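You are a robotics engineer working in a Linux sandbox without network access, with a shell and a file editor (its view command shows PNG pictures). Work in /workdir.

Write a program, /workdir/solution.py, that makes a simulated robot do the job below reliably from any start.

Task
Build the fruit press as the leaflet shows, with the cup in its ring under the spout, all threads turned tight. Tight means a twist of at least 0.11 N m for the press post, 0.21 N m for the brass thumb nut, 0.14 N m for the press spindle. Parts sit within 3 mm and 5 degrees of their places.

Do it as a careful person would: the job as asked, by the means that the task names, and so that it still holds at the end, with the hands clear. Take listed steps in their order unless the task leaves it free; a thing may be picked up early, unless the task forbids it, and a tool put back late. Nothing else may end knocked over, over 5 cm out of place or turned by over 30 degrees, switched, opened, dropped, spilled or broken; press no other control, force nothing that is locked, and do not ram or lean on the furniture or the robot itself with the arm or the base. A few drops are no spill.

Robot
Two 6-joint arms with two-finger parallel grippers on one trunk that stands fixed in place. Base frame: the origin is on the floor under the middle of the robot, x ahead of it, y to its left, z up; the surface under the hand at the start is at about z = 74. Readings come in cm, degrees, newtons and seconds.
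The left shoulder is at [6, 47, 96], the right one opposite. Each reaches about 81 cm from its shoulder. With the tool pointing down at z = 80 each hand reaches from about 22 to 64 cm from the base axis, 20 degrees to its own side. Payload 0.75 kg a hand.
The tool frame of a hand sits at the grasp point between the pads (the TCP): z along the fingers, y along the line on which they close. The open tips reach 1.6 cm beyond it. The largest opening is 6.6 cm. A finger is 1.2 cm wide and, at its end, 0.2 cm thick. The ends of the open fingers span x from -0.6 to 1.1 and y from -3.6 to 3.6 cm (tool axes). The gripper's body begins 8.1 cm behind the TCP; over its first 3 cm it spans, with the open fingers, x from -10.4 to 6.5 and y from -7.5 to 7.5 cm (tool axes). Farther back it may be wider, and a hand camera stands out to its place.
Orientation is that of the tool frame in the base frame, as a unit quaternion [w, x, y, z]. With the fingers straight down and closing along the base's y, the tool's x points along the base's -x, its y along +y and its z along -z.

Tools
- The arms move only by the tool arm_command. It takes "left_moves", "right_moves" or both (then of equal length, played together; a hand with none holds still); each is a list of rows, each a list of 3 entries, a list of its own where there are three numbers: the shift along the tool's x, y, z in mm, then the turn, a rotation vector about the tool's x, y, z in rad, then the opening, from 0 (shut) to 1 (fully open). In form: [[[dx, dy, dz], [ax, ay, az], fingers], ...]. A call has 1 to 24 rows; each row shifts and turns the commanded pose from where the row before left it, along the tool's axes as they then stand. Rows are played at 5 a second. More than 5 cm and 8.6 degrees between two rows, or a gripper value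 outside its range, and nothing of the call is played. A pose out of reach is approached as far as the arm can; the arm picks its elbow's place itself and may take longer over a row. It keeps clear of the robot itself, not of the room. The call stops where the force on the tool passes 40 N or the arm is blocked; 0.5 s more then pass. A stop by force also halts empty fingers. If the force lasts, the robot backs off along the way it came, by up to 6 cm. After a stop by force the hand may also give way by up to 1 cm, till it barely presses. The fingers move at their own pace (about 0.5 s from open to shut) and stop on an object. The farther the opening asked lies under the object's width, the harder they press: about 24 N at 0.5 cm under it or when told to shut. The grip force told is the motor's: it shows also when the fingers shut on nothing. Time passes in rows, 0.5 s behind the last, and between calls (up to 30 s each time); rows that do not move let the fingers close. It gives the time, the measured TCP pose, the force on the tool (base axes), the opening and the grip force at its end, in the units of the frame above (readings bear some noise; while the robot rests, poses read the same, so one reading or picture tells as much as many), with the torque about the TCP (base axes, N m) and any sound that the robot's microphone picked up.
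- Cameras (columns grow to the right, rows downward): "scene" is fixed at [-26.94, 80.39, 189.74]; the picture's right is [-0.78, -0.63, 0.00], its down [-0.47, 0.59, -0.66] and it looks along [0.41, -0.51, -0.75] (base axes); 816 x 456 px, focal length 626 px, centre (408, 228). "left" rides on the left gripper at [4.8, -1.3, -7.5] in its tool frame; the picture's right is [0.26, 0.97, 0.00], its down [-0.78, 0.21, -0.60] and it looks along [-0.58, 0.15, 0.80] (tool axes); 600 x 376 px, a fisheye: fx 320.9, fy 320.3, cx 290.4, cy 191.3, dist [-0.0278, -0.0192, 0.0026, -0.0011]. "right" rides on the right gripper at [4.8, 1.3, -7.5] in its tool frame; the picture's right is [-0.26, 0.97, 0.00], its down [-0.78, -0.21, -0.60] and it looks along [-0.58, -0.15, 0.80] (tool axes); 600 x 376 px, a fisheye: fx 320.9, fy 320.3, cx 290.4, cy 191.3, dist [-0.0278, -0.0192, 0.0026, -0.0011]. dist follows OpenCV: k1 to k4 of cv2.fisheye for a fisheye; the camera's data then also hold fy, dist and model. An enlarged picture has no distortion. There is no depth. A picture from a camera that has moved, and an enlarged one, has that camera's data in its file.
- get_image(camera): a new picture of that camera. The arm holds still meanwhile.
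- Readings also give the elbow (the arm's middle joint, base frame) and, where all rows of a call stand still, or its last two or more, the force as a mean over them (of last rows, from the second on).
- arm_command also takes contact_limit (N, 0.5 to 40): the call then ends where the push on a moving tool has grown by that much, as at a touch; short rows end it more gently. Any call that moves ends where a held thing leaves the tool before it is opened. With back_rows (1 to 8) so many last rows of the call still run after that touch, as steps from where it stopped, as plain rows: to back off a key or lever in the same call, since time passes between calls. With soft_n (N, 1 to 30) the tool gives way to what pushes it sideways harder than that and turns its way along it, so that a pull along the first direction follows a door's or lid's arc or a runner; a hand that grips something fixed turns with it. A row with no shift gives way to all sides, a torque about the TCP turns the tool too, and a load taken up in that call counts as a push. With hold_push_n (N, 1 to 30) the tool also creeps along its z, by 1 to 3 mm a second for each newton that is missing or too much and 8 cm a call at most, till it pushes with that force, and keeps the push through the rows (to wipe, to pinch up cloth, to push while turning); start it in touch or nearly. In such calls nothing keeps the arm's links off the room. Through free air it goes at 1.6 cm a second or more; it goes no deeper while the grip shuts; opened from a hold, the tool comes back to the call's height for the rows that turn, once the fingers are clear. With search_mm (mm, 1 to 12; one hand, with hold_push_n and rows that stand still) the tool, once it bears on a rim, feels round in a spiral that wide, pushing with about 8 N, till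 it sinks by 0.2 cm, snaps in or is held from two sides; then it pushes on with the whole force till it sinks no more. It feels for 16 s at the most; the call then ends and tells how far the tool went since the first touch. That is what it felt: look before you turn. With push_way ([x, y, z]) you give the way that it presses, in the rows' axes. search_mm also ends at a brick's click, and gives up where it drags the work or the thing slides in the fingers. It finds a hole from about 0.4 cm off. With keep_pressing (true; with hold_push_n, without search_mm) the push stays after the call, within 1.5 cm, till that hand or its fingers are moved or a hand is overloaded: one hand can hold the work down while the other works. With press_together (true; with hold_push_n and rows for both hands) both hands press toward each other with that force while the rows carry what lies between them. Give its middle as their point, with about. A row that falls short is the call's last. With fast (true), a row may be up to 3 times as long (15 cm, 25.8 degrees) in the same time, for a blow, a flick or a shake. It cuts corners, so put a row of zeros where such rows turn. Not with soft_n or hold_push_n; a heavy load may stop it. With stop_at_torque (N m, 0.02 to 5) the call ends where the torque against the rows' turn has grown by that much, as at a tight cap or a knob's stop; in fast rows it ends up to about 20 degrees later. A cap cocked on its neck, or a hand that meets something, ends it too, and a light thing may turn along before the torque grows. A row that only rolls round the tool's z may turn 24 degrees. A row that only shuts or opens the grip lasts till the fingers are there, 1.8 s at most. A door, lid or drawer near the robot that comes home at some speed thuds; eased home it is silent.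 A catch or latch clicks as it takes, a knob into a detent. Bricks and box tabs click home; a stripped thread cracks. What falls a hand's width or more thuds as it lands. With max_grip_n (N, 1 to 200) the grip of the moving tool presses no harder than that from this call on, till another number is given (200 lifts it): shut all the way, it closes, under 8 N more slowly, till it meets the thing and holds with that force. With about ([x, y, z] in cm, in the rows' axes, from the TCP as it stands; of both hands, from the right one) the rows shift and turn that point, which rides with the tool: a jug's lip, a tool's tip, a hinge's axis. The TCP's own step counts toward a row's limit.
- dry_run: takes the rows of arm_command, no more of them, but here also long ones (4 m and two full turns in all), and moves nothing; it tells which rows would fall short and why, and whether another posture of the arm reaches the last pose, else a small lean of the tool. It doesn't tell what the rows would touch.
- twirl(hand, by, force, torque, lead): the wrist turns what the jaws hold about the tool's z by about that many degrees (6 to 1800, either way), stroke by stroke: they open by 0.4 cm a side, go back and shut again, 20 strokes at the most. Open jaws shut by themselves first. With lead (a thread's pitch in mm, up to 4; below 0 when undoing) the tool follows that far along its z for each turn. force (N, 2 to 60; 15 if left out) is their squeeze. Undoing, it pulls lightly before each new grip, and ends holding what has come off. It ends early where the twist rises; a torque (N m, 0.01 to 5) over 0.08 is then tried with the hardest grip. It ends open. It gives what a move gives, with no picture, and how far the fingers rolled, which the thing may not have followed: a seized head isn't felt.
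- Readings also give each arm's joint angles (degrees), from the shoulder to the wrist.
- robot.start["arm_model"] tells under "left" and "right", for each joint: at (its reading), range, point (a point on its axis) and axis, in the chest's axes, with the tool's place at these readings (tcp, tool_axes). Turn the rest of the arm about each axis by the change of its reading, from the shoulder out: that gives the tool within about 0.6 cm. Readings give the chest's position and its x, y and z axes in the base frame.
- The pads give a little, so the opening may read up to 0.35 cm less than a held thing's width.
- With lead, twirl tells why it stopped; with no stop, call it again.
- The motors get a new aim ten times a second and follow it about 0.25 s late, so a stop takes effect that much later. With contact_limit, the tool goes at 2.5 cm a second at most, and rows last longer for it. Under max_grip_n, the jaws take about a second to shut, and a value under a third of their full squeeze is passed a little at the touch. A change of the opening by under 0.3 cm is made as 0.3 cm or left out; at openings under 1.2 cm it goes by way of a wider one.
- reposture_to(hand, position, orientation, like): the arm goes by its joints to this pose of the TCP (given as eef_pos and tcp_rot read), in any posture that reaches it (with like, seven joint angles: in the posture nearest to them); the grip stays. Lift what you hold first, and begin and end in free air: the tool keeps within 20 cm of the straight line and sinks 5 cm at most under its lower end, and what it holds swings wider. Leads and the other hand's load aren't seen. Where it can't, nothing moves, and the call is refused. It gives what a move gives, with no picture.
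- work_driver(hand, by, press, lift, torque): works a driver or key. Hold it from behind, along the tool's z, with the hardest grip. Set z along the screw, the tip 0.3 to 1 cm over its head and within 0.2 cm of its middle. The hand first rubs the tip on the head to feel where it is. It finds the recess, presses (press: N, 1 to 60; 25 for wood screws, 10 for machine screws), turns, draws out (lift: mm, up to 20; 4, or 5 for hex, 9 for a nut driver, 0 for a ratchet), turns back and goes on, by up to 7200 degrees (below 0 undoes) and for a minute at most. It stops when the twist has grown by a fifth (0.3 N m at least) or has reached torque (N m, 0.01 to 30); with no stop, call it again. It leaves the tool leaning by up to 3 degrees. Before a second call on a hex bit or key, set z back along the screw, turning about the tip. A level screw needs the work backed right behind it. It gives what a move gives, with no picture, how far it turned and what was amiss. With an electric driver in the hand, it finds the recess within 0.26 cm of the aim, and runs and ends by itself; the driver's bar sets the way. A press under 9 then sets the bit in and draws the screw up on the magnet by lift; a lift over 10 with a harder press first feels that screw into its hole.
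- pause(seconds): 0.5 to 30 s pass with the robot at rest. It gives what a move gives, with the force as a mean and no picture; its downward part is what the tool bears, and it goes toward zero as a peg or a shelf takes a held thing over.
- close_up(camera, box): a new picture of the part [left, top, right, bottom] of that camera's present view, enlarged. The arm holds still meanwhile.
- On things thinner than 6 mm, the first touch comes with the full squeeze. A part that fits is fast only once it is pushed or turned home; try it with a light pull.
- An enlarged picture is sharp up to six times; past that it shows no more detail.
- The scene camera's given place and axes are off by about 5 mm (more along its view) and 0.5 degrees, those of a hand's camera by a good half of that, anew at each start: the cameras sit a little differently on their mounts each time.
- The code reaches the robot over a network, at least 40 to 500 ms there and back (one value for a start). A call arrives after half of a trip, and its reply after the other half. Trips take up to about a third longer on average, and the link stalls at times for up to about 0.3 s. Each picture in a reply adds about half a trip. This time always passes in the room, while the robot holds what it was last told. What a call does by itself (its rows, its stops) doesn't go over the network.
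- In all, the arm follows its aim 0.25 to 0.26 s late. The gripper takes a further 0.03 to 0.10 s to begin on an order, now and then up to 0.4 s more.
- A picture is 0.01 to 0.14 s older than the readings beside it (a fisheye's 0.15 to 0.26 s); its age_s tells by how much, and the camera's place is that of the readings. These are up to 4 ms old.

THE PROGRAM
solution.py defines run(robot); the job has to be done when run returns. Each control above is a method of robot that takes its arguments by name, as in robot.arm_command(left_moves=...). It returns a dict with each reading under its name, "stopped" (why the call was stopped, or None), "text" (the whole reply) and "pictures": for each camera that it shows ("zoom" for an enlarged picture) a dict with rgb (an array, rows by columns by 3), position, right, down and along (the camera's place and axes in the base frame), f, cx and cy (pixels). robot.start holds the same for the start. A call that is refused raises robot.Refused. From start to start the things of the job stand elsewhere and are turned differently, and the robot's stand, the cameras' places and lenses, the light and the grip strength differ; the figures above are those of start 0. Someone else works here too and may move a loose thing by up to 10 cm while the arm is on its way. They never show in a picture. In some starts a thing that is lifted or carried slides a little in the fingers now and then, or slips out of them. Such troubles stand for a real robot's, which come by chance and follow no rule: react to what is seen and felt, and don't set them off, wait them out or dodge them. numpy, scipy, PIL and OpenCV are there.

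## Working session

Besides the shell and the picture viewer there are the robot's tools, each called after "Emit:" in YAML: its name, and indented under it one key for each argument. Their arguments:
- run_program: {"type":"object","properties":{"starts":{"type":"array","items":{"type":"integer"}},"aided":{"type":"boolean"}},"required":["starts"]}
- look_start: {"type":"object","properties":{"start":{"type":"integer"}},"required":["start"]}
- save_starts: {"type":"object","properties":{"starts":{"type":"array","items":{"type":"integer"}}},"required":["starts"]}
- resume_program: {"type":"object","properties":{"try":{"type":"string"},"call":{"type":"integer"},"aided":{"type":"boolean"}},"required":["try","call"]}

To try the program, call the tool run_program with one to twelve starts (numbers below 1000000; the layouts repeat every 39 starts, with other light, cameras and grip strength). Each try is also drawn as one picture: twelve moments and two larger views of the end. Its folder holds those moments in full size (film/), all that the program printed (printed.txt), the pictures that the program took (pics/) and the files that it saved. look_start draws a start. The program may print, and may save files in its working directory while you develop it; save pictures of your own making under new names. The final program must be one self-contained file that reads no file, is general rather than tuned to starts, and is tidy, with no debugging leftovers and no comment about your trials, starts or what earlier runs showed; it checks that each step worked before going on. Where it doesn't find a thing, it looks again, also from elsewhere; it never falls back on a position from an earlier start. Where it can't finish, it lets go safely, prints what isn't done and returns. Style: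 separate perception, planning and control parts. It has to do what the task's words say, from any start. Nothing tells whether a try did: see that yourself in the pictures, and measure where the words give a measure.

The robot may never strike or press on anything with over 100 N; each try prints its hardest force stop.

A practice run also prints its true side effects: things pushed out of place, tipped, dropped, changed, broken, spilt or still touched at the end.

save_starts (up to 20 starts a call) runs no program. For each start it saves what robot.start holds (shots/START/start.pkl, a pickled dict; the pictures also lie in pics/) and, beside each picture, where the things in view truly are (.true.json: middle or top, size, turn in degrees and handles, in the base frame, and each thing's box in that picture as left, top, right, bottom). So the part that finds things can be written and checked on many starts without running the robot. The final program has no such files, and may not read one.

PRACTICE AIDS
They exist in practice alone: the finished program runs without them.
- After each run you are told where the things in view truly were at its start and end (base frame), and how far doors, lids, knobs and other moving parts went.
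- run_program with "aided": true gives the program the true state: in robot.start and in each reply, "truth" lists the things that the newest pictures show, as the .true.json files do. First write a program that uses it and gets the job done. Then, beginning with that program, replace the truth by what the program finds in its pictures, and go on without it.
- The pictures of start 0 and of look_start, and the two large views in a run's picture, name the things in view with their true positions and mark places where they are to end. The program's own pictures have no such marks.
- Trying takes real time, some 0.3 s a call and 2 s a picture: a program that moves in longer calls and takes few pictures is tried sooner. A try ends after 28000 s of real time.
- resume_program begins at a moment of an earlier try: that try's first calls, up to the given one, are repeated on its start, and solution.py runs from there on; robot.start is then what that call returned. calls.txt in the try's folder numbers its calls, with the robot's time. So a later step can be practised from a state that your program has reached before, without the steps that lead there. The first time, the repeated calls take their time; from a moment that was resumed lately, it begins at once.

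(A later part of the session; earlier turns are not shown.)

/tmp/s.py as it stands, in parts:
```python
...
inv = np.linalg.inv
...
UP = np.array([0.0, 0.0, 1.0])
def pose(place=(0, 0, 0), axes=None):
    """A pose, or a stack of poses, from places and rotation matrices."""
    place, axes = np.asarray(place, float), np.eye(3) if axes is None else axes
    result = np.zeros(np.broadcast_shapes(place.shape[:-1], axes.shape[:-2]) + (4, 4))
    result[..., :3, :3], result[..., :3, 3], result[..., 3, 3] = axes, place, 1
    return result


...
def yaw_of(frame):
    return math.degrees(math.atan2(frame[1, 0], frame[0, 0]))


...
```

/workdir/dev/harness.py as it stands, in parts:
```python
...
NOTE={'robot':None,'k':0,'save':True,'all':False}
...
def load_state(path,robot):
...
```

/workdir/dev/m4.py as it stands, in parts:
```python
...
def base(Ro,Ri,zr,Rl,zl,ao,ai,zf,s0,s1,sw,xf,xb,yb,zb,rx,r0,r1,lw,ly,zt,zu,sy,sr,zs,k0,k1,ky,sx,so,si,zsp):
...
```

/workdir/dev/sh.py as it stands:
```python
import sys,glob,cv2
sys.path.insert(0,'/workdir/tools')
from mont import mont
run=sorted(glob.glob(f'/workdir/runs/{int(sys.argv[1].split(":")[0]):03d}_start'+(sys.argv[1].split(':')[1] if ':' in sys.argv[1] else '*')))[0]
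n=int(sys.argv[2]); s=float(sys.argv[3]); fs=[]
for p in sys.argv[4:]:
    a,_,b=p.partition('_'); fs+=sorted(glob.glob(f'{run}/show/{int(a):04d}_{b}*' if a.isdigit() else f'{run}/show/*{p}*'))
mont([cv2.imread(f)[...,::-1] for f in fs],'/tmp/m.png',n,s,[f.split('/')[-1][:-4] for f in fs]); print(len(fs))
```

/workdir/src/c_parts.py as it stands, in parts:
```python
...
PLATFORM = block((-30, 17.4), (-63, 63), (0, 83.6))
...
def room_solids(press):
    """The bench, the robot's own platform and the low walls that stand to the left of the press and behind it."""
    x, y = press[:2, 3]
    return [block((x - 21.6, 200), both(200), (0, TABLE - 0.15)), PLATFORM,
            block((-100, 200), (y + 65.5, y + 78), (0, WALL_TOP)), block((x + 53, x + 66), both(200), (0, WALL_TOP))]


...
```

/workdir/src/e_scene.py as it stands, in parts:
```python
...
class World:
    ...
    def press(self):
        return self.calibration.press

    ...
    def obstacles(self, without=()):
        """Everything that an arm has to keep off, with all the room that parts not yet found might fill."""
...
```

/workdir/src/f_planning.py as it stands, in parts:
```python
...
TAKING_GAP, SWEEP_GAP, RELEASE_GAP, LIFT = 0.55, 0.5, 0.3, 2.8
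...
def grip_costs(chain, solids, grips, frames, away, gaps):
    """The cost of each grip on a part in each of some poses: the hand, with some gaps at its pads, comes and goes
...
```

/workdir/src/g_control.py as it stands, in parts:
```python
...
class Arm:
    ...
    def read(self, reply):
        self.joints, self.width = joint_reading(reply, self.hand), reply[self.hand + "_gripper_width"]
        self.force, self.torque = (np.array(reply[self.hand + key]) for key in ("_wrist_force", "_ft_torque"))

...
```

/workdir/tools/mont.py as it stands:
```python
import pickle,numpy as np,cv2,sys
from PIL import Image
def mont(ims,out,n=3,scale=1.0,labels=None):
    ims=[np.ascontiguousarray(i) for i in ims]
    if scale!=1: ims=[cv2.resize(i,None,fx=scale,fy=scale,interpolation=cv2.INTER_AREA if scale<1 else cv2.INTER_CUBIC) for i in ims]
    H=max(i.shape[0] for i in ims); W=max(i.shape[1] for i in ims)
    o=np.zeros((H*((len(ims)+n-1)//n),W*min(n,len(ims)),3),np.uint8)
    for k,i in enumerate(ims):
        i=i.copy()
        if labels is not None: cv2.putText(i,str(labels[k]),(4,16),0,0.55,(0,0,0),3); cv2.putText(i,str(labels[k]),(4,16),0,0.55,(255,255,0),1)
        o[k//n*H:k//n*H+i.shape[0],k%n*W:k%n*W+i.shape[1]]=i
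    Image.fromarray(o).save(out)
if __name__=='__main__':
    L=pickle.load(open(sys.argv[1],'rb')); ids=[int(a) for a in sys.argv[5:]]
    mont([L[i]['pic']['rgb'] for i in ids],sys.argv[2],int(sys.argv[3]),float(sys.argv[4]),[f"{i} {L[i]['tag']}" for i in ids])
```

```bash
cd /workdir; export OMP_NUM_THREADS=1 OPENBLAS_NUM_THREADS=1; python dev/sh.py 38:69 2 0.8 824 839; cat > dev/t75.py <<'E'
exec(open('/workdir/dev/lib.py').read())
NOTE['save']=False
job=load_state(sys.argv[1],None); W=job.world; part=W.spindle
print('press',W.press[:3,3],yaw_of(W.press)); print((inv(W.press)@part.pose).round(2)); 
for p in W.loose: print(p.name,None if p.pose is None else ((inv(W.press)@p.pose)[:3,3].round(1),round(yaw_of(p.pose))))
shape=part.shape; frames=part.pose@shape.symmetries
for hand,chain in W.calibration.chains.items():
    for name,solids in (('all',W.obstacles([part])),('none',[PLATFORM]),('room',room_solids(W.press)),('room+base',room_solids(W.press)+W.base.solids),('room+leaf',room_solids(W.press)+W.leaflet.solids)):
        c=grip_costs(chain,solids,shape.grips,frames,LIFT*UP,(0,TAKING_GAP)); print(hand,name,np.isfinite(c).sum(),c.min())
E
python dev/t75.py runs/038_start69/state/824_stuckspindle.pkl
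```

```text
2
press [51.21 15.55 74.  ] 0.40494292424568484
[[-0.95  0.21 -0.25 16.64]
 [-0.25 -0.01  0.97 -9.12]
 [ 0.2   0.98  0.06  0.73]
 [ 0.    0.    0.    1.  ]]
stave rack (array([ 1.7, 27.6,  0. ]), 95)
post rack (array([ -4.2, -35.2,  -0.1]), 92)
hoop (array([-0. , -0. , 14.1]), 0)
ram (array([0.1, 0. , 5.6]), 0)
yoke (array([-0. , -0.1, 18.2]), 90)
cup (array([16. , 39.6,  0. ]), 0)
leaflet (array([ 21.8, -29.2,  -0.1]), 2)
spindle (array([16.6, -9.1,  0.7]), -165)
left all 0 inf
left none 19 0.9577334964362789
left room 0 inf
left room+base 0 inf
left room+leaf 0 inf
right all 0 inf
right none 0 inf
right room 0 inf
right room+base 0 inf
right room+leaf 0 inf
```

View /tmp/m.png

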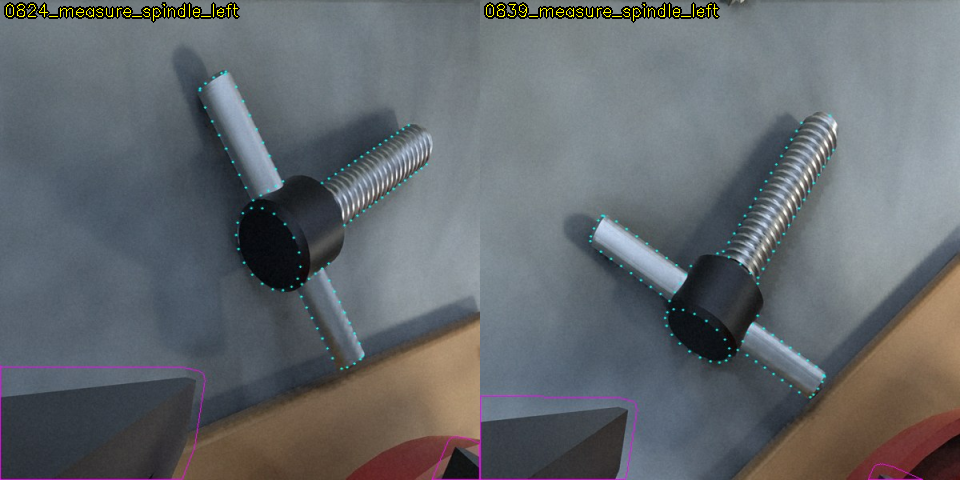

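```bash
cd /workdir; cat runs/038_start56/printed.txt | cut -c1-400 | head -20; awk '/DONE rightpost/{f=1} f' runs/038_start56/notes.txt | grep -v "anchor\|side view\|approach" | cut -c1-170 | head -48
```

```text
survey 154; s54 62; s18 30; s-18 28; s-54 30; s-90 45; s-126 39; s-162 44; s162 54; s126 40; s90 33; hoop 67; ram 61; leftpost 290; rightpost 307; 
 FAIL yoke 649 Again: there is no place to set the yoke down.

 FAIL yoke 649 Again: there is no place to set the yoke down.

 FAIL yoke 649 Again: there is no place to set the yoke down.

 FAIL yoke 649 Again: there is no place to set the yoke down.

 FAIL yoke 649 Again: there is no place to set the yoke down.

 FAIL yoke 649 Not done, since there is no place to set the yoke down: yoke, left nut, right nut, spindle, cup.
Again: there is no place to set the yoke down.
Again: there is no place to set the yoke down.
The hands are not clear of the work, since there is no place to set the yoke down.

calls 649 cpu 78
[629] DONE rightpost 
[629] pick yoke left cost=1.54 width=3.00 at=[-0.06  0.    0.98] tilt=40.05
[631] locate yoke support=0.47 seen=126 err=[ 0.13  0.86  0.07  0.03  0.17 -0.46]
[634] closed yoke width=2.96 wanted=3.00 error=[ 0.08 -0.04 -0.11 -0.18  0.29 -0.21] grip=32.80
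[635] lifted rise=[0.05 0.01 2.63] force=[ 3.4 -4.5 -5.7]
[635] seat yoke cost=0.28 seat=0
[641] measure yoke left support=0.32 seen=137 err=[-0.04  0.07  0.23 -0.05  1.97  0.54]
[641] measure yoke right support=0.32 seen=137 err=[-0.04  0.07  0.23 -0.05  1.97  0.54]
[641] seat yoke cost=0.28 seat=0
[645] measure yoke left support=0.41 seen=182 err=[-0.58  0.    1.01 -0.04 -7.21  0.86]
[645] measure yoke right support=0.41 seen=182 err=[-0.58  0.    1.01 -0.04 -7.21  0.86]
[645] seat yoke cost=0.28 seat=0
[649] measure yoke left support=0.47 seen=194 err=[  0.02   0.07   1.08   0.54 -11.71  -2.13]
[649] measure yoke right support=0.47 seen=194 err=[  0.02   0.07   1.08   0.54 -11.71  -2.13]
[649] seat yoke cost=inf seat=0
[649] trouble there is no place to set the yoke down 
[649] seat yoke cost=inf seat=0
[649] trouble there is no place to set the yoke down 
[649] seat yoke cost=inf seat=0
[649] trouble there is no place to set the yoke down 
[649] seat yoke cost=inf seat=0
[649] trouble there is no place to set the yoke down 
[649] seat yoke cost=inf seat=0
[649] trouble there is no place to set the yoke down 
[649] seat yoke cost=inf seat=0
[649] trouble there is no place to set the yoke down 
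[649] trouble there is no place to set the yoke down 
```

```bash
cd /workdir; cat runs/038_start50/printed.txt | cut -c1-400 | head -20; awk '/DONE yoke/{f=1} f' runs/038_start50/notes.txt | grep -v "anchor\|side view\|approach\|stroke" | cut -c1-170 | head -40
```

```text
survey 156; s54 66; s18 36; s-18 48; s-54 82; s-90 64; s-126 39; s-162 60; s162 58; s126 44; s90 31; hoop 45; ram 52; 
 FAIL leftpost 362 Again: the post 1 binds in its seat.
 STOP 375 arm was blocked; comma; 
 FAIL leftpost 375 Again: the left arm was stopped on its way.
leftpost 305; rightpost 328; yoke 109; 
 FAIL leftnut 663 Again: the nut 1 has to be found again: it is no longer where it was.

 FAIL leftnut 692 Again: the nut 1 is not found.

 FAIL leftnut 718 Again: the nut 1 is not found.

 FAIL leftnut 747 Again: the nut 1 is not found.

 FAIL leftnut 773 Again: the nut 1 is not found.

 FAIL leftnut 799 Not done, since the nut 1 is not found: left nut, right nut, spindle, cup.

calls 803 cpu 91
[659] DONE yoke 
[659] pick nut 1 right cost=9.04 width=3.00 at=[0.   0.   1.15] tilt=0.19
[663] locate post rack support=0.53 seen=88 err=[ 0.01 -0.03 -0.01 -0.53  0.02 -0.36]
[663] locate nut 1 support=0.01 seen=41 err=[ 0.  0.  0. -0.  0. -0.]
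[663] trouble the nut 1 has to be found again: it is no longer where it was 
[670] search nut 1 supports=[0.07 0.18] at=[58.64 -7.02 74.  ] yaw=-0.00 lean=0.01
[672] search nut 1 supports=[0.08 0.33] at=[41.46 -7.69 73.98] yaw=-0.00 lean=0.00
[692] search nut 1 supports=[0.1  0.29] at=[44.5   2.03 75.2 ] yaw=0.00 lean=0.01
[692] trouble the nut 1 is not found 
[696] search nut 1 supports=[0.09 0.34] at=[42.28 -8.67 75.16] yaw=-0.00 lean=0.01
[698] search nut 1 supports=[0.09 0.31] at=[42.18 -8.61 75.16] yaw=-0.00 lean=0.01
[718] search nut 1 supports=[0.12 0.27] at=[59.77 -9.03 75.21] yaw=0.00 lean=0.01
[718] trouble the nut 1 is not found 
[722] search nut 1 supports=[0.09 0.24] at=[62.75 -5.42 75.23] yaw=-0.00 lean=0.00
[725] search nut 1 supports=[0.1  0.24] at=[62.75 -5.42 75.23] yaw=-0.00 lean=0.00
[747] search nut 1 supports=[0.12 0.23] at=[56.11 17.47 75.2 ] yaw=0.00 lean=0.01
[747] trouble the nut 1 is not found 
[751] search nut 1 supports=[0.09 0.  ] at=[ 50.3  -18.93  76.94] yaw=83.55 lean=0.12
[753] search nut 1 supports=[0.09 0.  ] at=[ 50.26 -18.91  76.94] yaw=83.55 lean=0.11
[773] search nut 1 supports=[0.11 0.31] at=[41.42 -7.58 73.98] yaw=0.00 lean=0.01
[773] trouble the nut 1 is not found 
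[777] search nut 1 supports=[0.08 0.31] at=[41.82 -7.65 75.2 ] yaw=0.00 lean=0.01
[779] search nut 1 supports=[0.08 0.31] at=[41.82 -7.65 75.2 ] yaw=0.00 lean=0.01
[799] search nut 1 supports=[0.1  0.35] at=[41.4  17.42 74.  ] yaw=-0.00 lean=0.01
```

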